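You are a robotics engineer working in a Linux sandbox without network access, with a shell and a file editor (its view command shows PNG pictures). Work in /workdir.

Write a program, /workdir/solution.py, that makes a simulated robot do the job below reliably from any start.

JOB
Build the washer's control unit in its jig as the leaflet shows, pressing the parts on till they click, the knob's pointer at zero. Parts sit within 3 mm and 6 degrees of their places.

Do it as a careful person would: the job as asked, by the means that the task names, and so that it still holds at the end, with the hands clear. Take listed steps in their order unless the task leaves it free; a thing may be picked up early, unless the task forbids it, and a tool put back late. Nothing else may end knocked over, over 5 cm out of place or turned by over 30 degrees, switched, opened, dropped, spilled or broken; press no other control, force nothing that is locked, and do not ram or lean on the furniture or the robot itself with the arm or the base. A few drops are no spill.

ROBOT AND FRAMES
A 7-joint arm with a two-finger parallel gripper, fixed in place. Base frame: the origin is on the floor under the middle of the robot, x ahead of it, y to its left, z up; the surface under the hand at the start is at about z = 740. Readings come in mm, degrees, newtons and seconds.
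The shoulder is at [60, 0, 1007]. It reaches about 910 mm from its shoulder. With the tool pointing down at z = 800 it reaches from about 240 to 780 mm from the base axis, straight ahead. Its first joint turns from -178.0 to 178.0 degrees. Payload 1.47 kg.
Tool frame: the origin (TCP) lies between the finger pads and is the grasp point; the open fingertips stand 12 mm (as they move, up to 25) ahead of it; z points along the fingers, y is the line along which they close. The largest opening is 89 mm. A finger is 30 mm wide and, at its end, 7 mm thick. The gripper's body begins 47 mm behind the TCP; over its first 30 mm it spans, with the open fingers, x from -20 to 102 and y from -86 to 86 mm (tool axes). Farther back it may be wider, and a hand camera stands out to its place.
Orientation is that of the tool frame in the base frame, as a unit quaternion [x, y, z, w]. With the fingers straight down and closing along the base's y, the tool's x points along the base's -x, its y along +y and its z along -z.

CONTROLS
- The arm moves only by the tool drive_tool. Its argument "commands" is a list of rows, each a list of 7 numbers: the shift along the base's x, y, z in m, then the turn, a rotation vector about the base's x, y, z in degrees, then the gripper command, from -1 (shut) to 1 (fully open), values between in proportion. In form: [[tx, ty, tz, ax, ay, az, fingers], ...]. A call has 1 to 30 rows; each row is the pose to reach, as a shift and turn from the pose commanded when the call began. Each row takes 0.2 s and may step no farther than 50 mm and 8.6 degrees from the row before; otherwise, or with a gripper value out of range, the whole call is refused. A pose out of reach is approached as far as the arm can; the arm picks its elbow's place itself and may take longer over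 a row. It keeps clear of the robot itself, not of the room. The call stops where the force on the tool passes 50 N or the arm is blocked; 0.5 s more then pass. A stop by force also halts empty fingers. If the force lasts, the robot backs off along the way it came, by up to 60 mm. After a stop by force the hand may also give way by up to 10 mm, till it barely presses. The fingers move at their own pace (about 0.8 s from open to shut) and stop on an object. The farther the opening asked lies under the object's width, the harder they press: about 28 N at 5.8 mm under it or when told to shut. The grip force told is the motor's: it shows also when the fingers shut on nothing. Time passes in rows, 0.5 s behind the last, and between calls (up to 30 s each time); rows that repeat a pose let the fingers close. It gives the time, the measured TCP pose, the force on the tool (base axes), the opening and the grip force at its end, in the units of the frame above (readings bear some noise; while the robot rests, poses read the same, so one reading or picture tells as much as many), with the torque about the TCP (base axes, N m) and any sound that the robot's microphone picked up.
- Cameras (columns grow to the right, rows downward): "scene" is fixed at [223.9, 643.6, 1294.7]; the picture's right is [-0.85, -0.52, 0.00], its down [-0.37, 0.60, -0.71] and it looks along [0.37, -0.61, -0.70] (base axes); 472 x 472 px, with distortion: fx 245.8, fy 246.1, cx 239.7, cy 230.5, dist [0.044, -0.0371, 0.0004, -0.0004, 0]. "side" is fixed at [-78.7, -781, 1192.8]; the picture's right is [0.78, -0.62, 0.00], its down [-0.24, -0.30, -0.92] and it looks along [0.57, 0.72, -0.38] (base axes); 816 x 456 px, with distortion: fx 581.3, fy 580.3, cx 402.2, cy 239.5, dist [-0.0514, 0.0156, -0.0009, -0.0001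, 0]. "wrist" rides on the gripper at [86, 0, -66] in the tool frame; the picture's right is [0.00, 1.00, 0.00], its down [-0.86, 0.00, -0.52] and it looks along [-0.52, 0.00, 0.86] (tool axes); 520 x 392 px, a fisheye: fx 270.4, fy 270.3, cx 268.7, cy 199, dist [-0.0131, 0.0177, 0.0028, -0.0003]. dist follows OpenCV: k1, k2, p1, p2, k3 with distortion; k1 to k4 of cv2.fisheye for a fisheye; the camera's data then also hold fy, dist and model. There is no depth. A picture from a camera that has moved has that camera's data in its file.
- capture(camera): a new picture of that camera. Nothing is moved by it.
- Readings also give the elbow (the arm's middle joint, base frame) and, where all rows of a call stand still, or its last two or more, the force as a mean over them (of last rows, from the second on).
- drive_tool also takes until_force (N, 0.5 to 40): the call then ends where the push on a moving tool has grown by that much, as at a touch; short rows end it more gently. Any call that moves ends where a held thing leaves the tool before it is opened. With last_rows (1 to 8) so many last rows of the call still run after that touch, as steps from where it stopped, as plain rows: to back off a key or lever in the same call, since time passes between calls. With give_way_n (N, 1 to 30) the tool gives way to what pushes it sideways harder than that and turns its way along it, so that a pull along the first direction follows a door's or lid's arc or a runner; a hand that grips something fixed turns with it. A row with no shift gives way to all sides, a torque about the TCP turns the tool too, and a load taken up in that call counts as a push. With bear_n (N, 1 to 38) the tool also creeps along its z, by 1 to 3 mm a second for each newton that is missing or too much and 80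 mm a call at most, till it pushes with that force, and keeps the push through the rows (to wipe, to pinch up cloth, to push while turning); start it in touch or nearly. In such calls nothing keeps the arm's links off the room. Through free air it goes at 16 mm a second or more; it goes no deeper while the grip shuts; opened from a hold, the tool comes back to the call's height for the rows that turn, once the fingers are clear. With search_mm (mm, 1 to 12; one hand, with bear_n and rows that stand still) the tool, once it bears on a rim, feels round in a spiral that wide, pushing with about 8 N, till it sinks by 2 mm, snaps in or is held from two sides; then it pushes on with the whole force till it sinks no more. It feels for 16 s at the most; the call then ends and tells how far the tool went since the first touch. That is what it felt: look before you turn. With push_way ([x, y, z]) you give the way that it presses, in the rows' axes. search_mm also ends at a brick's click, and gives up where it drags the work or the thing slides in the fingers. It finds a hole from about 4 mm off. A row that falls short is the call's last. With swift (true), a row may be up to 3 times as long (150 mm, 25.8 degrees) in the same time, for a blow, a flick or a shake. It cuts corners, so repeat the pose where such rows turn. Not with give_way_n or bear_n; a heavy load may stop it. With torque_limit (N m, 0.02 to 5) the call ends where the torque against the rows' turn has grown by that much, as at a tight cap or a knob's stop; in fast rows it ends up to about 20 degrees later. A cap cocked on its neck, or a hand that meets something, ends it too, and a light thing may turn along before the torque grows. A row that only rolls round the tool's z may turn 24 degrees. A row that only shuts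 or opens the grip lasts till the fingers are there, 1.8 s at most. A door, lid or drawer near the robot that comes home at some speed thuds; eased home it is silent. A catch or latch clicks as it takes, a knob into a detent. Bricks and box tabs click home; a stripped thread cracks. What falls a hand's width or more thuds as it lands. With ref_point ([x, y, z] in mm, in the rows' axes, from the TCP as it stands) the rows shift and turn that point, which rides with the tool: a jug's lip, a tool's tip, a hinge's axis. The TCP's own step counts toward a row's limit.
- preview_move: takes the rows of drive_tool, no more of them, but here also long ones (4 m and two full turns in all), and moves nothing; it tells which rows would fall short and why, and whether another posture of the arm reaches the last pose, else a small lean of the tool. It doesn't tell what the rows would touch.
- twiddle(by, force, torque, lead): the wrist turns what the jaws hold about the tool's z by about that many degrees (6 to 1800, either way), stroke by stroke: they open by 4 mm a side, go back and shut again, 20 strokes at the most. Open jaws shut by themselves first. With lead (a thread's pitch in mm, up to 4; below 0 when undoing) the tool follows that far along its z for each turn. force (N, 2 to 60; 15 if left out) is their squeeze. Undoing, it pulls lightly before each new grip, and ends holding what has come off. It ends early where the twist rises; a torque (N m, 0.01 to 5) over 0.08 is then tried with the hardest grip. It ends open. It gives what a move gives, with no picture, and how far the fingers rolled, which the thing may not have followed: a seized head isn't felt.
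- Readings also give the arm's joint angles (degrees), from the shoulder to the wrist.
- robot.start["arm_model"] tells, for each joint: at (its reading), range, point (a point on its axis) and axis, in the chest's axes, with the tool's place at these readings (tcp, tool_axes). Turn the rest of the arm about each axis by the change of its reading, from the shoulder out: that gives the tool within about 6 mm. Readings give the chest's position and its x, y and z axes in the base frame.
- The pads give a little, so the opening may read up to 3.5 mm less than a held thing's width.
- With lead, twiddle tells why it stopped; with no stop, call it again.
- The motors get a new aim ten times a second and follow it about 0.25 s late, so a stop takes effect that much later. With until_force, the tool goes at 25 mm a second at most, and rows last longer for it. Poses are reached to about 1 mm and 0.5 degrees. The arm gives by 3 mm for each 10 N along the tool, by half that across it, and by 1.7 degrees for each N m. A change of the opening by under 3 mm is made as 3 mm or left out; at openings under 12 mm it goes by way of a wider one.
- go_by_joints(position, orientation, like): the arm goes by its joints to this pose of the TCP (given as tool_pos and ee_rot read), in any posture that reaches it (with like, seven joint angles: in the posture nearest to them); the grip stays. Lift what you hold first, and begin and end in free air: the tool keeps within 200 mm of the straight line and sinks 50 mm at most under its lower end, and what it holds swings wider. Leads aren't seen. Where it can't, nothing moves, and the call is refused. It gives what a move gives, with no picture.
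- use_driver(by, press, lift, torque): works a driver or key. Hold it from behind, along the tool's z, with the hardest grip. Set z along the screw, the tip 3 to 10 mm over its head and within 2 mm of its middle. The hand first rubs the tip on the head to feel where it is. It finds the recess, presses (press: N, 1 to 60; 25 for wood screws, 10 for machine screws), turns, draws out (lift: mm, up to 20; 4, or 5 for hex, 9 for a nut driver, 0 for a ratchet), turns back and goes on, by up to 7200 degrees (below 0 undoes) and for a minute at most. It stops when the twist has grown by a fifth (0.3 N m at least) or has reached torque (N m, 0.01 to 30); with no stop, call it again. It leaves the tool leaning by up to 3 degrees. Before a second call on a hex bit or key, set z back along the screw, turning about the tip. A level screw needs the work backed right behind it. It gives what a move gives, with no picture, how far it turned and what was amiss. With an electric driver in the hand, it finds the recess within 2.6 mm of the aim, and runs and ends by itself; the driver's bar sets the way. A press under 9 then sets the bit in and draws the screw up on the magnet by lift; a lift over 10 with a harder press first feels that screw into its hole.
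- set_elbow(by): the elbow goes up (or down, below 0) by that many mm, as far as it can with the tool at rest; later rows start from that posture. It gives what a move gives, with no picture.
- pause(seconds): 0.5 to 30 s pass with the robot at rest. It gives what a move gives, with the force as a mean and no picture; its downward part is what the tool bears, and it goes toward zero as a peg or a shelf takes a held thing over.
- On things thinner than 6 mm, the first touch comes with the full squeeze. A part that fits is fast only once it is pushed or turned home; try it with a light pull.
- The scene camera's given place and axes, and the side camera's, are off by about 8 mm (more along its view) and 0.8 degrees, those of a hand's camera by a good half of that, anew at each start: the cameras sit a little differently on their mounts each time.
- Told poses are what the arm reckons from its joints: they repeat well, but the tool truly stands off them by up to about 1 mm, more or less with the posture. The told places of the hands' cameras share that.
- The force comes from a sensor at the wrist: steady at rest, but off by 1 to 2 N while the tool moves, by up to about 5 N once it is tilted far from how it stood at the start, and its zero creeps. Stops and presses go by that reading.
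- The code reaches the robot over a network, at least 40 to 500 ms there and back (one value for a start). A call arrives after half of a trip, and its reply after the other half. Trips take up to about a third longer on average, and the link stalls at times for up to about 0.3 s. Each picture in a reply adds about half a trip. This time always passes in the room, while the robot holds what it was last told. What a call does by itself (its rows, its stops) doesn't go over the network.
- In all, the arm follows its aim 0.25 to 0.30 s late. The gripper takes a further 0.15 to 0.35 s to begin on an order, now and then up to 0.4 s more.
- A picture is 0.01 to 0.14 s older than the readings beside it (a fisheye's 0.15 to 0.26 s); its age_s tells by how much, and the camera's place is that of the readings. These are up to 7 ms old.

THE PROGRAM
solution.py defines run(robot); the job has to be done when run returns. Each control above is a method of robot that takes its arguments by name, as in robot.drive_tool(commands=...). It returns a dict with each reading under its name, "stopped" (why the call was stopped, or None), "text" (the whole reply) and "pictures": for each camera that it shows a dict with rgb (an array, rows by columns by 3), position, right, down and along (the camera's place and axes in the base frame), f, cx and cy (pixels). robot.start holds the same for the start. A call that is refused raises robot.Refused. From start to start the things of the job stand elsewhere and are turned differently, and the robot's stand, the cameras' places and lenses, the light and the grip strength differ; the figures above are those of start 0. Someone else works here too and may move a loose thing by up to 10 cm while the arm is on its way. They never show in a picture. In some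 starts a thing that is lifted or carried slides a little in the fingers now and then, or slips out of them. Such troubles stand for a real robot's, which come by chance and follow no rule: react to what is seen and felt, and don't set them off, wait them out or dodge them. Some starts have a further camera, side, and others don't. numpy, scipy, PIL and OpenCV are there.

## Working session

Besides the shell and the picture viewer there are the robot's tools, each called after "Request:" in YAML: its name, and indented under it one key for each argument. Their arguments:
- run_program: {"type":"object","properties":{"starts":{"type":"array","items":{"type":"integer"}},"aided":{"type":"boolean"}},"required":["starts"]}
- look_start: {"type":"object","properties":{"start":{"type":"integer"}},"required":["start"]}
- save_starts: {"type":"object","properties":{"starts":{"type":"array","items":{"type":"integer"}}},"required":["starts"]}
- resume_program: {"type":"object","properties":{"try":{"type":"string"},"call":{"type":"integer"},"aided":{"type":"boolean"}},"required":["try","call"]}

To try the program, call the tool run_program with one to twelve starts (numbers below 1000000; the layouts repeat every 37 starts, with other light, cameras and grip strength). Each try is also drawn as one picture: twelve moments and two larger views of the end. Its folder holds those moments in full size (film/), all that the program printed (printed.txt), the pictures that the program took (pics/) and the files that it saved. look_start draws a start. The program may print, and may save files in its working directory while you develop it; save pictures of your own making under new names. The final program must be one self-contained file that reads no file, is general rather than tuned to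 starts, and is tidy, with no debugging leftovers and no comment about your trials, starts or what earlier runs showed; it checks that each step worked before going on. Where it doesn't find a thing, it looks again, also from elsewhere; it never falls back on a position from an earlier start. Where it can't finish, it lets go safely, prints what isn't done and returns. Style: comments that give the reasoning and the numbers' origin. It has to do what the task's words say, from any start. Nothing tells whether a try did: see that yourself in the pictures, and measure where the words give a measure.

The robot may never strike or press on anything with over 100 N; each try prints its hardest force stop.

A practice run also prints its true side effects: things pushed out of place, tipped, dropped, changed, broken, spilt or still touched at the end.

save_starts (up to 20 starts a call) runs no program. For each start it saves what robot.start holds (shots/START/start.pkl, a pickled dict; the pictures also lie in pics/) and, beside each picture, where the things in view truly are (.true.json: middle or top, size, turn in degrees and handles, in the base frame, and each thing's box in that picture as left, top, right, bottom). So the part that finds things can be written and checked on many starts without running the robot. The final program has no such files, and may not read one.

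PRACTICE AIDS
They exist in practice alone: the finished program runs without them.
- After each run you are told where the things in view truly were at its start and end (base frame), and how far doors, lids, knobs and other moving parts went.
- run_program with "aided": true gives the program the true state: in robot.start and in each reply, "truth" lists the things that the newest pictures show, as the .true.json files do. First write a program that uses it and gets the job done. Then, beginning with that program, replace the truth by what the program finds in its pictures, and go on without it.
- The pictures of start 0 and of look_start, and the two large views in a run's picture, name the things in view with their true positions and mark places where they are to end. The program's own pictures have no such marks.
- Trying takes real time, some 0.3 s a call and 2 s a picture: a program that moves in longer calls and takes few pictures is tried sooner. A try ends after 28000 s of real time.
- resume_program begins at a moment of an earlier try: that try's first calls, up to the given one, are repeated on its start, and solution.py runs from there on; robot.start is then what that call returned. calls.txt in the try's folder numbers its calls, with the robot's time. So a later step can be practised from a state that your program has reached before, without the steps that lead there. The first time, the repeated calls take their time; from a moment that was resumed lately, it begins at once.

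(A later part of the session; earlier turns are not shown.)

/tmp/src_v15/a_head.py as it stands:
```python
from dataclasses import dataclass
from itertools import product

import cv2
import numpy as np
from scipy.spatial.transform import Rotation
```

```bash
cd /workdir && cat src/j_build.py
```

```text
# ---------------------------------------------------------------- the job

class Stuck(Exception):
    """The job can't go on."""


class Builder:
    CAMERA = np.array([86, 0, -66])     # in the tool frame, from the task
    SURE = 0.38     # a right fit has a support of 0.5 or more, a misplaced one of under 0.3

    def __init__(self, robot):
        self.arm = Arm(robot)
        self.kinematics = self.arm.kinematics
        self.bench = Bench(level=740.0)     # the task's rough figure, till the fingers have felt it
        self.planner = Planner(self.kinematics, self.bench)
        self.unit = {}      # the jig and the long parts in it, by kind
        self.held = None    # the part in the fingers, with its frame in the tool's
        self.grasp = None

    def say(self, *words):
        pass

    # ------------------------------------------------------------ moving and looking

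    def rise(self):
        above = self.planner.raised(self.arm.aim)
        if above[2, 3] > self.arm.aim[2, 3] + 1:
            self.arm.line(above, 40)

    def travel(self, target):
        """Straight up, by the joints to over the target, and straight down. Tells whether it got there."""
        arm, planner = self.arm, self.planner
        self.rise()
        points = hand_points(arm.opening)[::3]
        if self.held:
            points = np.vstack([points, self.held.bulk.points()[::5]])
        posture = self.kinematics.solve(planner.raised(target))
        if posture is None:
            return False
        return all(arm.by_joints(stop) for stop in planner.route(arm.joints, posture, points)) and arm.line(target, 40)

    def look(self):
        return self.bench.balance(self.arm.look())

    def overlook(self, radius, bearing, lean):
        """A picture from 330 mm over the bench, as a list of one; empty if the arm can't get there."""
        eye = self.kinematics.at_polar(radius, bearing, self.bench.level + 330)
        self.arm.open_to(89)
        return [self.arm.look()] if self.travel(hand(eye, bearing, lean) @ shift(*-self.CAMERA)) else []

    def sweep(self, offset):
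        """Pictures of all that the arm reaches, in a near and a far ring."""
        return [view for radius, lean, bearings in ((400, 14, range(-50, 91, 35)), (530, 43, range(95, -56, -30)))
                for bearing in bearings for view in self.overlook(radius, bearing + offset, lean)]

    def take_stock(self, views):
        """Finds the loose parts anew in a sweep's pictures."""
        bench = self.bench
        plan = Plan(views, self.kinematics.shoulder, 960, bench.level + 8)
        wanted = [kind for kind in (HOUSING, BOARD, FASCIA) if kind not in self.unit]
        bench.things = [thing for thing in (bench.find_long(kind, plan, views) for kind in wanted) if thing]
        for view in views:
            bench.update(view)
        self.say('stock', len(bench.things), bench.things)

    def survey(self):
        bench, shoulder = self.bench, self.kinematics.shoulder
        for offset in (0, 17, -17):
            views = self.sweep(offset)
            bench.learn_mat(views)
            views = [bench.balance(view) for view in views]
            plan = Plan(views, shoulder, 960, bench.level + 8)
            jig, bench.leaflet = bench.find_long(JIG, plan, views), bench.find_leaflet(plan, views)
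            if jig and self.calibrate(jig.frame):
                break
        else:
            raise Stuck('the jig was not found')
        for view in views:
            view.remount(self.arm.mount)
        plan = Plan(views, shoulder, 960, bench.level)
        bench.edge, bench.leaflet = plan.outline(), bench.find_leaflet(plan, views)
        self.take_stock(views)

    def calibrate(self, jig):
        """Feels the jig's height, and finds how the camera sits from pictures of the jig."""
        arm, bench = self.arm, self.bench
        yaw, views = yaw_of(jig), []
        for x, height, turned, lean in ((-30, 150, 0, 0), (-90, 70, 0, 0), (0, 150, 90, 25), (90, 70, 180, 0), (30, 150, 180, 0)):
            if self.travel(hand(apply(jig, (x, 0, 8)), yaw + turned, lean) @ shift(z=-height)):
                views.append(arm.look())
        arm.open_to(18)
        plate = hand(apply(jig, (0, 0, 8 + tip_depth(18))), yaw + 180)
        arm.line(shift(z=15) @ plate, 40)
        touched = not arm.line(shift(z=-15) @ plate, 3, until_force=3)
        level = arm.tool[2, 3] - tip_depth(arm.opening) - 8
        arm.line(shift(z=30) @ plate)
        if not touched:
            return False
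        bench.level = jig[2, 3] = level
        mount, frame, support = fit_mount(views, JIG.shape, jig)
        self.say('calibrated', level, mount[:3, 3], turn_of(mount), frame[:2, 3], yaw_of(frame), support)
        if support > 0.5:
            arm.mount, bench.jig = mount, frame
            self.unit = {JIG: Thing(JIG, frame)}
        return support > 0.5

    # ------------------------------------------------------------ picking up

    def known(self, kind):
        return [thing for thing in self.bench.things if thing.kind is kind and thing.belief]

    def find(self, kind):
        """A loose part of this kind, the surest and nearest; if none is known, the bench is searched again."""
        for offset in (17, -17, 0):
            if not self.known(kind):
                self.take_stock([self.bench.balance(view) for view in self.sweep(offset)])
        if not self.known(kind):
            raise Stuck(f'no {kind.name} was found')
        return min(self.known(kind), key=lambda thing: gap(thing.frame, self.bench.jig) - 600 * thing.belief)

    def look_round(self, kind, point):
        """Looks over the surroundings of a place where a part was lost from sight."""
        bench, views = self.bench, []
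        for beyond in (-70, 70):
            radius = self.kinematics.radius(point) + beyond
            eye = np.clip(radius - 60, 400, 530)
            # The fingers take up the lower part of the picture, so the place is put 14 degrees
            # above the camera's axis, which itself lies 31 degrees under the fingers' line.
            lean = np.clip(np.degrees(np.arctan2(radius - eye, 330)) + 17, 10, 55)
            views += [bench.balance(view) for view in self.overlook(eye, self.kinematics.bearing(point), lean)]
        if views and kind.long:
            thing = bench.find_long(kind, Plan(views, point, 320, bench.level + 8), views)
            bench.things += [thing] if thing else []
        for view in views:
            bench.update(view)
        self.say('looked round', self.known(kind))

    def look_again(self, thing):
        """The part as a new picture shows it, or None if it is not there."""
        bench, kind, view = self.bench, thing.kind, self.look()
        thing.distance = np.inf
        bench.update(view)
        if thing in bench.things:
            # It makes no spot of its own if it is long, or joins a neighbour in the picture.
            turning = 2.5 if kind.long else 12 if kind.period or not thing.upright else 0
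            thing.frame, support = fit(view, kind.shape, thing.frame, (6, 6, 0, 0, 0, turning),
                                       thing.frame[:3, :3] if kind.long else np.eye(3))
            if kind.long:
                support *= bench.marked(thing, [view], 2) ** 0.5
            thing.belief, thing.distance = support * (support > self.SURE), np.linalg.norm(thing.middle - view.eye)
            self.say('refitted', thing, support)
            if kind.long and not thing.belief:
                bench.things.remove(thing)
        seen = min(self.known(kind), key=lambda other: gap(other.frame, thing.frame), default=None)
        if seen and gap(seen.frame, thing.frame) < 130 and seen.distance < 350:
            return seen
        self.look_round(kind, thing.middle)
        return None

    def fetch(self, kind):
        """Takes a part as its seat needs it, first standing it up or bringing it nearer if need be."""
        arm, planner, thing = self.arm, self.planner, None
        for _ in range(16):
            thing = thing or self.find(kind)
            plan = planner.plan(thing, arm.joints)
            if plan is None:
                self.say('NOTE no plan', thing)
                self.bench.things.remove(thing)
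                self.look_round(kind, thing.middle)
                thing = None
                continue
            arm.open_to(plan[0].opening)
            hover = planner.hover(plan[0].tool, kind.long)
            thing = self.travel(hover) and self.look_again(thing)
            plan = thing and planner.plan(thing, arm.joints)
            self.say('seen', kind.name, thing, plan)
            if not plan:
                continue
            grasp, place = plan
            # The picture must be fresh when the fingers go down; after a long way, another is taken.
            step = inverse(hover) @ planner.hover(grasp.tool, kind.long)
            if np.linalg.norm(step[:3, 3]) > 45 or np.linalg.norm(turn_of(step)) > 35 or not self.grip(thing, grasp):
                continue
            if place is None:
                return
            thing = self.lay_down(*place)
        raise Stuck(f'the {kind.name} could not be picked up')

    def grip(self, thing, grasp):
        """Goes down to a part and shuts on it. Tells whether it holds the part as planned."""
        arm = self.arm
        arm.open_to(grasp.opening)
        before = grasp.tool @ shift(z=-self.planner.APPROACH)
        arm.line(before, 35)
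        if not arm.line(grasp.tool, 5, until_force=5):
            # A stop near the end is the fingertips on the mat; an earlier one, on a part.
            if np.linalg.norm((grasp.tool - arm.tool)[:3, 3]) > 2.5:
                self.say('descent stopped', (grasp.tool - arm.tool)[:3, 3])
                arm.line(before)
                return False
            arm.line(shift(z=1) @ arm.tool)
        arm.open_to(0)
        arm.stay(1)
        self.say('gripped', arm.opening, grasp.width, arm.reply['grasp_force'], (inverse(grasp.tool) @ arm.tool)[:3, 3])
        # The pads centre and square the part; along them, it stays where it was.
        along = (inverse(arm.tool) @ grasp.tool)[:3, 3] * (1, 0, 1)
        self.held, self.grasp = Thing(thing.kind, shift(*along) @ inverse(grasp.tool) @ thing.frame), grasp
        # The fingers would also shut on a long part that has been moved along itself.
        if abs(arm.opening - grasp.width) > 3.5 or thing.kind.long and self.fit_held(self.look(), (4, 0, 3, 0, 2, 0))[1] < 0.3:
            self.say('NOTE bad grip')
            self.let_go(max(arm.opening + 6, grasp.opening))
            return False
        arm.load = arm.opening
        self.bench.things.remove(thing)
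        return True

    def lay_down(self, released, settled):
        """Sets the held part down on the bench, by touch. Returns it as a loose thing."""
        arm, thing = self.arm, Thing(self.held.kind, settled)
        tool = released @ inverse(self.held.frame)
        if self.travel(shift(z=26) @ tool):
            arm.line(shift(z=-4) @ tool, 4, until_force=4)
            self.say('laid', (arm.tool - tool)[:3, 3], arm.reply['force'], arm.opening)
        self.let_go(self.grasp.opening)
        self.bench.things.append(thing)
        return thing

    def put_back(self):
        """Lays a part that is held upright back on the bench."""
        thing = self.carried()
        level = Thing(thing.kind, flat(*thing.frame[:3, 3], yaw_of(thing.frame)))
        grasp = Grasp(level.frame @ inverse(self.held.frame), self.grasp.width, 'shift')
        place = self.planner.resting_place(level, grasp) or (self.origin, self.origin)
        self.lay_down(*place)

    def let_go(self, opening):
        arm = self.arm
        self.held = arm.load = None
        arm.open_to(opening)
        arm.stay(1)
        arm.line(arm.aim @ shift(z=-self.planner.APPROACH), 16)

    # ------------------------------------------------------------ fitting

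    def carried(self):
        return self.held and Thing(self.held.kind, self.arm.tool @ self.held.frame)

    def refit_base(self, view, base):
        """The housing and what is in it have a millimetre of play, so they are measured before each part."""
        covers = [(thing.shape, thing.frame) for thing in (*self.unit.values(), self.carried()) if thing and thing is not base]
        frame, support = fit(view, base.shape, base.frame, (2.5, 2.5, 0, 0, 0, 0.8), base.frame[:3, :3], covers)
        self.say('base', base.kind.name, (inverse(self.bench.jig) @ frame)[:2, 3], yaw_of(inverse(self.bench.jig) @ frame), support)
        if support > self.SURE:
            base.frame = frame
        return support > self.SURE

    def fit_held(self, view, play, start=None):
        """The held part's frame in the tool's as the picture shows it, and the support."""
        start = self.held.frame if start is None else start
        frame, support = fit(view, self.held.kind.shape, view.tool @ start, play, view.tool[:3, :3])
        self.say('held', (inverse(view.tool) @ frame - self.held.frame)[:3, 3], turn_of(inverse(view.tool) @ frame @ inverse(self.held.frame)), support)
        return inverse(view.tool) @ frame, support

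    def measure_held(self, view):
        """Takes note of how the part sits in the fingers now. Tells whether it sits well enough to be fitted."""
        held = self.held
        if held.kind.long:
            frame, support = self.fit_held(view, (2, 0, 2, 0, 1.5, 0), self.fit_held(view, (6, 0, 10, 0, 7, 0))[0])
            change, point = frame @ inverse(held.frame), apply(held.frame, (held.kind.body[0], 0, 0))
            slid, tilt = np.linalg.norm(apply(change, point) - point), np.linalg.norm(turn_of(change))
            # Under 1.5 mm and degrees, the fit is no better than the trust that nothing has slid.
            if support > self.SURE and max(slid, tilt) > 1.5:
                self.say('SLID', slid, tilt)
                held.frame = frame
                return slid < 7 and tilt < 5
        # On a small part, a slide down the fingers looks like one along them.
        frame, support = self.fit_held(view, (5, 1, 0, 0, 0, 10 if held.kind is KNOB else 3 if held.kind.period else 0))
        along = (frame - held.frame)[0, 3]
        if support < self.SURE or abs(along) > 2.5:
            self.say('SLID?', along, support)
            return False
        # The picture before the grasp and this one are equally good, to 0.5 mm; so they are averaged.
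        held.frame = pose(held.frame[:3, 3] + (along / 2, 0, 0), (frame if held.kind is KNOB else held.frame)[:3, :3])
        return True

    def seated(self, seat):
        """The tool's pose with the held part on the seat: fingers across the unit, the camera over its middle."""
        held, kind = self.held.frame, self.held.kind
        turns = np.arange(0, 360, kind.period) if kind.period else [half - yaw_of(inverse(held)) for half in (0, 180)]
        inward = -np.sign(apply(inverse(self.bench.jig), seat[:3, 3])[0] + 5) * seat[:3, 0]
        return max((seat @ spin(z=turned) @ inverse(held) for turned in turns), key=lambda tool: tool[:3, 0] @ inward)

    def press(self, target):
        """Lowers the held part onto its seat and presses it home. Tells whether it is home."""
        arm, catches = self.arm, self.held.kind not in (HOUSING, BOARD)

        def height():
            return arm.tool[2, 3] - target[2, 3]

        state = lambda name: self.say(name, (inverse(target) @ arm.tool)[:3, 3] * (1, 1, -1), turn_of(inverse(target) @ arm.tool), arm.reply['force'], arm.snapped, arm.opening)
        arm.snapped = False
        arm.sink(target, 18, 4)
        state('touch')
        # Giving way sideways, the part follows its chamfers. It then rests on its catch,
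        # 1.3 mm up, or on the rim of its peg or socket, 5 mm up.
        arm.stay(5, bear_n=14, give_way_n=1)
        state('light')
        if height() > 2.8 and not arm.snapped:
            arm.stay(3, bear_n=14, search_mm=4)
            state('search')
        for force, highest in ((28, 6), (37, 2.8), (37, 2.8)):
            if catches and not arm.snapped and height() < highest:
                arm.stay(5, bear_n=force, give_way_n=1)
                state('press')
        arm.relax()
        state('unloaded')
        return arm.snapped if catches else height() < 2.2

    def insert(self, base, x, z, fussy):
        """Sets the held part on its seat and presses it home. Tells whether that worked; if not, it is still held."""
        arm, kind = self.arm, self.held.kind
        for _ in range(2):
            if not self.travel(shift(z=26) @ self.seated(base.frame @ shift(x, 0, z))):
                return False
            view = self.look()
            if not kind.long:
                self.refit_base(view, base)
            if not self.measure_held(view) and fussy:
                return False
            target = self.seated(base.frame @ shift(x, 0, z))
            if self.press(target):
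                break
            arm.line(shift(z=26) @ target, 8)
        else:
            return False
        if kind.long:
            frame = self.carried().frame
            self.unit[kind] = Thing(kind, flat(*frame[:2, 3], base.frame[2, 3] + z, yaw_of(frame)))
        else:
            base.shape = base.shape.joined(kind.shape, x, z)
        self.let_go(arm.opening + 8)
        return True

    def inspect(self, kind, base, x, z):
        """Looks along the whole unit, and measures it."""
        arm, jig = self.arm, self.bench.jig
        yaw = yaw_of(jig) + (0 if arm.aim[:3, 0] @ jig[:3, 0] > 0 else 180)
        arm.open_to(89)
        arm.line(hand(jig[:3, 3] + 165 * UP + 35 * direction(yaw), yaw), 40)
        view = self.look()
        for each in (FASCIA,) if FASCIA in self.unit else (HOUSING, BOARD):
            if each in self.unit:
                self.refit_base(view, self.unit[each])
        if not kind.long:
            frame, support = fit(view, kind.shape, base.frame @ shift(x, 0, z), (3, 3, 0, 0, 0, 10 if kind.period else 0), jig[:3, :3])
            self.say('inspected', (inverse(base.frame @ shift(x, 0, z)) @ frame)[:2, 3], yaw_of(inverse(base.frame) @ frame), support, arm.snapped)

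    def build(self, step):
        kind, onto, x, z = step
        for attempt in range(6):
            try:
                self.fetch(kind)
                self.origin = self.carried().frame
                # A part that looks out of place is taken anew; if it keeps looking so, it is tried all the same.
                if self.insert(self.unit[onto], x, z, fussy=attempt % 3 < 2):
                    return self.inspect(kind, self.unit[onto], x, z)
                self.put_back()
            except Dropped:
                point, self.held = self.carried().middle, None
                self.say('DROPPED', point)
                self.look_round(kind, point)
        raise Stuck(f'the {kind.name} did not go home')


def run(robot):
    builder, done = Builder(robot), 0
    try:
        builder.survey()
        for step in STEPS:
            builder.build(step)
            done += 1
    except Stuck as trouble:
        print(f'Stopped: {trouble}. Not fitted:', ', '.join(step[0].name for step in STEPS[done:]))
```

```bash
cd /workdir && cat src/a_head.py src/b_geom.py src/c_shape.py src/d_view.py src/e_fit.py
```

```text
import re
from dataclasses import dataclass
from itertools import product
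from operator import itemgetter

import cv2
import numpy as np
from scipy.spatial import ConvexHull
from scipy.spatial.transform import Rotation


# ---------------------------------------------------------------- geometry
# Poses are 4 x 4 matrices, lengths are in mm and angles in degrees.

UP = np.array([0.0, 0.0, 1.0])


def turn(vector):
    """The rotation matrix of a rotation vector."""
    return cv2.Rodrigues(np.radians(np.array(vector, float)))[0]


def turn_of(matrix):
    """The rotation vector of a rotation matrix."""
    return Rotation.from_matrix(matrix[:3, :3]).as_rotvec(degrees=True)


def pose(position=(0, 0, 0), rotation=None):
    out = np.eye(4)
    out[:3, 3] = position
    if rotation is not None:
        out[:3, :3] = rotation
    return out


def shift(x=0.0, y=0.0, z=0.0):
    return pose((x, y, z))


def spin(x=0.0, y=0.0, z=0.0):
    return pose(rotation=turn((x, y, z)))


def flat(x, y, z, yaw=0.0):
    return pose((x, y, z), turn((0, 0, yaw)))


def inverse(frame):
    return pose(-frame[:3, :3].T @ frame[:3, 3], frame[:3, :3].T)


def apply(frame, points):
    return np.asarray(points, float) @ frame[:3, :3].T + frame[:3, 3]


def nudged(frame, step):
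    """The frame shifted by step[:3] and turned by step[3:], in its own axes."""
    return frame @ pose(step[:3], turn(step[3:6]))


def wrap(angle, period=360.0):
    return (angle + period / 2) % period - period / 2


def heading(vector):
    return float(np.degrees(np.arctan2(vector[1], vector[0])))


def direction(yaw):
    return np.array([np.cos(np.radians(yaw)), np.sin(np.radians(yaw)), 0.0])


def yaw_of(frame):
    return heading(frame[:3, 0])


def angle_between(a, b):
    return float(np.degrees(np.arccos(np.clip(np.dot(a, b), -1, 1))))


def lattice(xs, ys, zs):
    return np.array(list(product(xs, ys, zs)), float)


def gap(a, b):
    """The distance of two poses, seen from above."""
    return float(np.linalg.norm(a[:2, 3] - b[:2, 3]))


# ---------------------------------------------------------------- shapes

CORNERS = ((-1, -1), (1, -1), (1, 1), (-1, 1))


class Shape:
    """A rigid thing as the camera sees it: its edges, and the solids that hide them."""

    def __init__(self, spacing=1.0):
        self.spacing = spacing
        self.points, self.tangents, self.brighter = [], [], []
        self.boxes, self.drums = [], []

    def edge(self, points, tangents, brighter=0):
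        """brighter is 1 if, seen from above, the edge's left side is the brighter one; -1: the right; 0: either."""
        self.points.append(points)
        self.tangents.append(tangents)
        self.brighter.append(brighter)
        return self

    def line(self, a, b, brighter=0):
        a, b = np.array(a, float), np.array(b, float)
        length = np.linalg.norm(b - a)
        count = max(2, int(length / self.spacing))
        # Corners are blurred in a picture, so the samples keep 0.8 mm off them.
        along = np.linspace(0.8, length - 0.8, count)[:, None] / length
        return self.edge(a + along * (b - a), np.tile((b - a) / length, (count, 1)), brighter)

    def outline(self, corners, z, brighter=0):
        for a, b in zip(corners, corners[1:] + corners[:1]):
            self.line((*a, z), (*b, z), brighter)
        return self

    def rectangle(self, x, y, length, width, z, brighter=0):
        """Like a circle, it runs anticlockwise: its left side is its inside."""
        return self.outline([(x + i * length / 2, y + j * width / 2) for i, j in CORNERS], z, brighter)

    def circle(self, x, y, diameter, z, brighter=0):
        a = np.linspace(0, 2 * np.pi, max(16, int(np.pi * diameter / self.spacing)), endpoint=False)
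        return self.edge(np.c_[x + diameter / 2 * np.cos(a), y + diameter / 2 * np.sin(a), 0 * a + z],
                         np.c_[-np.sin(a), np.cos(a), 0 * a], brighter)

    def solid(self, x, y, length, width, low, high):
        self.boxes.append([[x - length / 2, y - width / 2, low], [x + length / 2, y + width / 2, high]])
        return self

    def box(self, x, y, length, width, low, high, hollow=False):
        self.rectangle(x, y, length, width, high).rectangle(x, y, length, width, low)
        if high - low > 4:
            for i, j in CORNERS:
                corner = (x + i * length / 2, y + j * width / 2)
                self.line((*corner, low), (*corner, high))
        if not hollow:
            return self.solid(x, y, length, width, low, high)
        for side in (-1, 1):
            self.solid(x, y + side * (width / 2 - 2), length, 4, low, high)
            self.solid(x + side * (length / 2 - 2), y, 4, width, low, high)
        return self

    def drum(self, x, y, diameter, low, high, bevel=0.0):
        """An upright cylinder, its top edge bevelled at 45 degrees."""
        self.circle(x, y, diameter - 2 * bevel, high).circle(x, y, diameter, low)
        self.drums.append((x, y, diameter / 2, low, high - bevel))
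        if bevel:
            self.circle(x, y, diameter, high - bevel)
            self.drums.append((x, y, diameter / 2 - bevel, high - bevel, high))
        return self

    def joined(self, other, x, z):
        """A new shape: this one with the other set on it."""
        both, offset = Shape(self.spacing), np.array([x, 0, z])
        both.points = self.points + [points + offset for points in other.points]
        both.tangents, both.brighter = self.tangents + other.tangents, self.brighter + other.brighter
        both.boxes = self.boxes + [np.array(box) + offset for box in other.boxes]
        both.drums = self.drums + [np.array(drum) + (x, 0, 0, z, z) for drum in other.drums]
        return both

    def hides(self, eye, points, margin=-0.15):
        """Which of the points the solids, grown by the margin, hide from the eye."""
        ray = points - eye
        ray = np.where(np.abs(ray) < 1e-9, 1e-9, ray)
        hidden = np.zeros(len(points), bool)
        for low, high in self.boxes:
            a, b = (np.array(low) - margin - eye) / ray, (np.array(high) + margin - eye) / ray
            enter, leave = np.minimum(a, b).max(1), np.maximum(a, b).min(1)
            hidden |= (enter < leave) & (enter < 1) & (leave > 0)
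        for x, y, radius, low, high in self.drums:
            off = eye[:2] - (x, y)
            square = (ray[:, :2] ** 2).sum(1)
            middle = -(ray[:, :2] @ off) / square
            spread = middle ** 2 - (off @ off - (radius + margin) ** 2) / square
            half = np.sqrt(np.maximum(spread, 0))
            a, b = (low - margin - eye[2]) / ray[:, 2], (high + margin - eye[2]) / ray[:, 2]
            enter = np.maximum(middle - half, np.minimum(a, b))
            leave = np.minimum(middle + half, np.maximum(a, b))
            hidden |= (spread > 0) & (enter < leave) & (enter < 1) & (leave > 0)
        return hidden

    def edges(self, eye):
        """The points, tangents, edge numbers and brighter sides of what the eye sees."""
        points, tangents = list(self.points), list(self.tangents)
        for x, y, radius, low, high in self.drums:
            distance = np.hypot(eye[0] - x, eye[1] - y)
            if distance > 1.5 * radius and high - low > 2:
                z = np.linspace(low + 0.8, high - 0.8, max(2, int((high - low) / self.spacing)))
                for side in (-1, 1):
                    a = np.arctan2(eye[1] - y, eye[0] - x) + side * np.arccos(radius / distance)
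                    points.append(np.c_[0 * z + x + radius * np.cos(a), 0 * z + y + radius * np.sin(a), z])
                    tangents.append(np.tile(UP, (len(z), 1)))
        number = np.concatenate([np.full(len(p), i) for i, p in enumerate(points)])
        brighter = np.r_[self.brighter, np.zeros(len(points))][number]
        points, tangents = np.vstack(points), np.vstack(tangents)
        seen = ~self.hides(eye, points)
        return points[seen], tangents[seen], number[seen], brighter[seen]



@dataclass
class Bulk:
    """The room that something takes up: a box or a drum, by the frame at its middle and its half sizes."""
    frame: np.ndarray
    half: np.ndarray
    round: bool = False

    def points(self):
        return apply(self.frame, lattice(*(np.linspace(-half, half, int(half / 6) + 2) for half in self.half)))

    def distance(self, points):
        """How far the nearest of the points is from it; below zero if inside."""
        local = np.abs(apply(inverse(self.frame), points))
        if self.round:
            local = np.c_[np.hypot(local[:, 0], local[:, 1]), 0 * local[:, 1], local[:, 2]]
        over = local - self.half
        return (np.linalg.norm(np.maximum(over, 0), axis=1) + np.minimum(over.max(1), 0)).min()

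    def hides(self, eye, points, margin):
        (x, y, z), to_own = self.half, inverse(self.frame)
        return Shape().solid(0, 0, 2 * x, 2 * y, -z, z).hides(apply(to_own, eye), apply(to_own, points), margin)


def clearance(points, bulks):
    return min(bulk.distance(points) for bulk in bulks)

# ---------------------------------------------------------------- pictures

# How far the fingertips stand ahead of the TCP at each opening, found by
# touching the bench with them.
TIP_DEPTH = ((0, 8, 18, 31, 44, 58, 71, 89), (24.5, 25.0, 25.3, 24.9, 23.9, 21.7, 18.5, 12.3))


def tip_depth(opening):
    return float(np.interp(opening, *TIP_DEPTH))


def finger_solids(opening):
    """The fingers and their links in the tool frame (30 mm wide, 7 mm thick at the end)."""
    tip, solids = tip_depth(opening), Shape()
    for side in (-1, 1):
        solids.solid(0, side * (opening / 2 + 4), 30, 8, tip - 60, tip)
        solids.solid(0, side * (opening / 2 + 20), 38, 32, -70, tip - 42)
    return solids.solid(0, 0, 76, 170, -110, -47)


class View:
    """A picture of the wrist camera, with the tool's pose and opening at that time."""

    def __init__(self, picture, tool, opening, mount):
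        self.rgb = picture['rgb']
        # The square root evens out the grain between dark and bright parts.
        self.tones = cv2.GaussianBlur(np.sqrt(self.rgb.astype(np.float32) + 6) * 16, (0, 0), 0.6)
        logs = np.log(cv2.GaussianBlur(self.rgb.astype(np.float32), (0, 0), 0.9) + 3)
        # Blueness, greenness and brightness as logarithms: light and exposure only add to them.
        self.tints = logs @ np.float32([[-1, 0, 1], [-0.5, 1, -0.5], [1 / 3, 1 / 3, 1 / 3]]).T
        self.focal = np.array([picture['f'], picture['fy']])
        self.centre = np.array([picture['cx'], picture['cy']])
        self.dist = np.array(picture['dist'], float)
        axes = np.stack([picture[name] for name in ('right', 'down', 'along')], 1)
        self.told = pose(picture['position'], Rotation.from_matrix(axes).as_matrix())
        self.tool, self.opening = tool, opening
        self.fingers = finger_solids(opening)
        self.remount(mount)

    def remount(self, mount):
        """Corrects the told camera pose by the mounting error."""
        self.camera = self.told @ mount
        self.eye = self.camera[:3, 3]

    def bend(self, angle):
        square = angle ** 2
        return angle * (1 + square * np.polyval(self.dist[::-1], square))

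    def project(self, points, camera=None):
        camera = self.camera if camera is None else camera
        local = (points - camera[:3, 3]) @ camera[:3, :3]
        off_axis = np.hypot(local[..., 0], local[..., 1]) + 1e-9
        scale = self.bend(np.minimum(np.arctan2(off_axis, local[..., 2]), 1.5)) / off_axis
        return self.centre + self.focal * local[..., :2] * scale[..., None]

    def rays(self, pixels):
        local = (np.asarray(pixels, float) - self.centre) / self.focal
        bent = np.linalg.norm(local, axis=-1, keepdims=True) + 1e-9
        angle = bent
        for _ in range(6):
            angle = angle + bent - self.bend(angle)
        return np.concatenate([local / bent * np.sin(angle), np.cos(angle)], -1) @ self.camera[:3, :3].T

    def on_level(self, pixels, z):
        rays = self.rays(pixels)
        return self.eye + rays * (z - self.eye[2]) / np.minimum(rays[..., 2:], -1e-3)

    def inside(self, pixels, border=5):
        """Whether pixels lie in the picture and in the lens's image circle."""
        rows, columns = self.rgb.shape[:2]
        u, v = pixels[..., 0], pixels[..., 1]
        return ((u > border) & (u < columns - 1 - border) & (v > border) & (v < rows - 1 - border)
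                & (np.hypot(u - columns / 2, v - rows / 2) < 0.53 * columns - border))

    def shows(self, points, margin=1.5):
        to_tool = inverse(self.tool)
        return self.inside(self.project(points)) & ~self.fingers.hides(
            apply(to_tool, self.eye), apply(to_tool, points), margin)

    def sample(self, pixels, image=None):
        pixels = pixels.astype(np.float32)
        return cv2.remap(self.tones if image is None else image, pixels[..., 0], pixels[..., 1],
                         cv2.INTER_LINEAR, borderMode=cv2.BORDER_REPLICATE)

    def silhouette(self, points):
        """The mask of the points' hull."""
        hull = cv2.convexHull(np.int32(16 * self.project(points)))
        return cv2.fillConvexPoly(np.zeros(self.rgb.shape[:2], np.uint8), hull, 1, shift=4) > 0


def grown(mask, pixels):
    return cv2.dilate(np.uint8(mask), np.ones((2 * pixels + 1,) * 2)) > 0


def pixels_of(mask):
    return np.argwhere(mask)[:, ::-1]


def centre_of(mask, otherwise=None):
    moments = cv2.moments(mask.view(np.uint8), True)
    return np.array([moments['m10'], moments['m01']]) / moments['m00'] if moments['m00'] else otherwise


# ---------------------------------------------------------------- fitting shapes to pictures

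class Edges:
    """A shape's edges as predicted in one view, and where the picture really has them."""

    STEP = 0.5      # pixels between the samples across an edge
    FAINT = 3.0     # tone steps per pixel that grain and soft shadows reach

    def __init__(self, view, shape, frame, reach, covers=()):
        points, tangents, number, brighter = shape.edges(apply(inverse(frame), view.eye))
        world = apply(frame, points)
        seen = view.shows(world, 0.5)
        for cover, where in covers:
            to_cover = inverse(where)
            seen &= ~cover.hides(apply(to_cover, view.eye), apply(to_cover, world), 0.5)
        pixels = view.project(world)
        along = (view.project(world + 0.1 * tangents @ frame[:3, :3].T) - pixels) * 10
        stretch = np.linalg.norm(along, axis=1)
        # An edge that points at the camera shrinks to nothing and tells nothing.
        scale = view.focal[0] / np.linalg.norm(world - view.eye, axis=1)
        seen &= stretch > 0.25 * scale
        self.view, self.points, self.number, self.brighter = view, points[seen], number[seen], brighter[seen]
        self.normals = along[seen, ::-1] / stretch[seen, None] * (1, -1)
        self.pixels, self.reach = pixels[seen], reach
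        self.foreshortening = np.minimum(1, stretch[seen] / scale[seen])
        if len(self.points):
            self.contrast = self.contrast_across()
            self.offset, self.strength = self.nearest_edge()
            self.weight = self.foreshortening / (1 + (1.5 * self.FAINT / self.strength) ** 2)

    def contrast_across(self):
        """For each sample, the picture's slope at each step from -reach to +reach."""
        across = np.arange(-self.reach - self.STEP, self.reach + 1.5 * self.STEP, self.STEP)
        profile = self.view.sample(self.pixels[:, None] + across[None, :, None] * self.normals[:, None])
        slope = profile[:, 2:] - profile[:, :-2]
        # Averaging with the neighbours on the same edge lifts faint edges out of the grain.
        total, count = slope.copy(), np.ones(len(slope))
        for k in (1, 2):
            near = np.linalg.norm(self.pixels[k:] - self.pixels[:-k], axis=1) < 12
            same = (self.number[k:] == self.number[:-k]) & near
            total[k:] += slope[:-k] * same[:, None, None]
            total[:-k] += slope[k:] * same[:, None, None]
            count[k:] += same
            count[:-k] += same
        slope = total / count[:, None, None]
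        # Shadows change the brightness alone, so a change of colour counts double.
        grey = slope.mean(2, keepdims=True)
        size = np.sqrt(grey[..., 0] ** 2 + 4 * ((slope - grey) ** 2).mean(2))
        return size * (grey[..., 0] * self.brighter[:, None] >= 0)

    def nearest_edge(self):
        """The offset and strength of the peak of contrast that is both near and clear."""
        size = self.contrast
        inner, across = size[:, 1:-1], np.arange(1, size.shape[1] - 1) * self.STEP - self.reach
        peak = (inner >= size[:, :-2]) & (inner >= size[:, 2:])
        merit = peak * inner / (inner + 2 * self.FAINT) * np.exp(-0.5 * (across / (0.8 * self.reach)) ** 2)
        best, row = merit.argmax(1), np.arange(len(size))
        left, middle, right = size[row, best], size[row, best + 1], size[row, best + 2]
        fraction = np.clip(0.5 * (left - right) / np.minimum(left - 2 * middle + right, -1e-6), -0.5, 0.5)
        return across[best] + fraction * self.STEP, middle * (merit.max(1) > 0) + 1e-6

    def travel(self, frame, camera=None):
        """How many pixels each sample moves across its edge if the shape is at this frame."""
        return ((self.view.project(apply(frame, self.points), camera) - self.pixels) * self.normals).sum(1)

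    def misses(self, frame, camera=None):
        return self.travel(frame, camera) - self.offset

    def support(self, frame):
        """For each sample, how well (0 to 1) the picture bears the edge out."""
        return np.exp(-0.5 * (self.misses(frame) / 0.9) ** 2) / (1 + (self.FAINT / self.strength) ** 2)


def slopes_of(function, state):
    base = function(state)
    return base, np.stack([(function(state + probe) - base) / 0.01 for probe in np.eye(len(state)) * 0.01], 1)


def robust_step(misses, weight, state, spread, softness):
    """Gauss-Newton on edge misses: outliers fade out, and the spread holds the state near zero."""
    base, slopes = slopes_of(misses, state)
    step = np.zeros(len(state))
    for _ in range(4):
        trust = weight / (1 + ((base + slopes @ step) / softness) ** 2) ** 2
        normal = slopes.T @ (slopes * trust[:, None]) + np.diag(1 / spread ** 2)
        step = -np.linalg.solve(normal, slopes.T @ (trust * base) + state / spread ** 2)
    return state + step


def fit(view, shape, frame, play, axes=np.eye(3), covers=()):
    """Moves a shape till its edges match the picture. Returns its frame and the support (0 to 1).

    play tells how far it may shift along and turn about the given axes, which pass
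    through its origin; up to three of the six may be other than zero.
    """
    free, pivot = np.flatnonzero(play), pose(frame[:3, 3], axes)
    play = np.array(play, float)[free]

    def moved(state):
        step = np.zeros(6)
        step[free] = state
        return nudged(pivot, step) @ inverse(pivot) @ frame

    # Parallel edges a few pixels apart make false matches, so a grid of
    # poses, about a pixel apart, is tried first.
    edges = Edges(view, shape, frame, 24, covers)
    if len(edges.points) < 12:
        return frame, 0.0
    some = slice(None, None, len(edges.points) // 400 + 1)
    slopes = slopes_of(lambda state: edges.travel(moved(state)), 0 * play)[1][some]
    counts = np.clip(np.percentile(np.abs(slopes), 90, axis=0) * play, 1, 12).astype(int)
    grid = np.array(list(product(*(np.linspace(-p, p, 2 * n + 1) for p, n in zip(play, counts)))))
    column = np.clip(np.rint((slopes @ grid.T + edges.reach) / edges.STEP), 0, edges.contrast.shape[1] - 1)
    merit = edges.contrast[some] / (edges.contrast[some] + 2 * edges.FAINT)
    merit = np.average(np.take_along_axis(merit, column.astype(int), 1), 0, edges.foreshortening[some])
    # The slight pull to the middle settles the directions that no edge tells about.
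    state = grid[(merit - 0.01 * np.abs(grid / play).sum(1)).argmax()]

    for reach in (3, 2, 2):
        edges = Edges(view, shape, moved(state), reach, covers)
        if len(edges.points) < 12:
            return frame, 0.0
        state = robust_step(lambda s: edges.misses(moved(s)), edges.weight, state, play, reach / 2.5)
    # A long part's sides fit however far it is shifted along them, so each
    # direction is judged by the edges that tell about it, and the worst counts.
    telling = slopes_of(lambda s: edges.travel(moved(s)), state)[1] ** 2 * edges.foreshortening[:, None] + 1e-9
    return moved(state), float((edges.support(moved(state)) @ telling / telling.sum(0)).min())


def fit_mount(views, shape, frame):
    """The camera's mounting error, and the flat pose of a shape, from views of it from several sides.

    Returns both and the support.
    """
    frames = []
    for view in views:
        rough = fit(view, shape, frame, (16, 16, 0, 0, 0, 3))[0]
        frames.append(fit(view, shape, rough, (4, 4, 12, 0, 0, 0))[0])
    state = np.zeros(9)
    spread = np.array([6, 6, 6, 0.6, 0.6, 0.6, 10, 10, 2])    # the task's figures, and the survey's error
    mount = lambda s: nudged(np.eye(4), s[:6])
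    placed = lambda s: nudged(frame, (s[6], s[7], 0, 0, 0, s[8]))
    for reach, softness in ((3, 30), (4, 2), (3, 1.2), (2, 0.8), (2, 0.8)):
        edges = [Edges(view, shape, where, reach) for view, where in zip(views, frames)]
        edges = [e for e in edges if len(e.points)]
        state = robust_step(lambda s: np.concatenate([e.misses(placed(s), e.view.told @ mount(s)) for e in edges]),
                            np.concatenate([e.weight for e in edges]), state, spread, softness)
        frames = [placed(state)] * len(views)
        for view in views:
            view.remount(mount(state))
    return mount(state), placed(state), float(np.concatenate([e.support(placed(state)) for e in edges]).mean())
```

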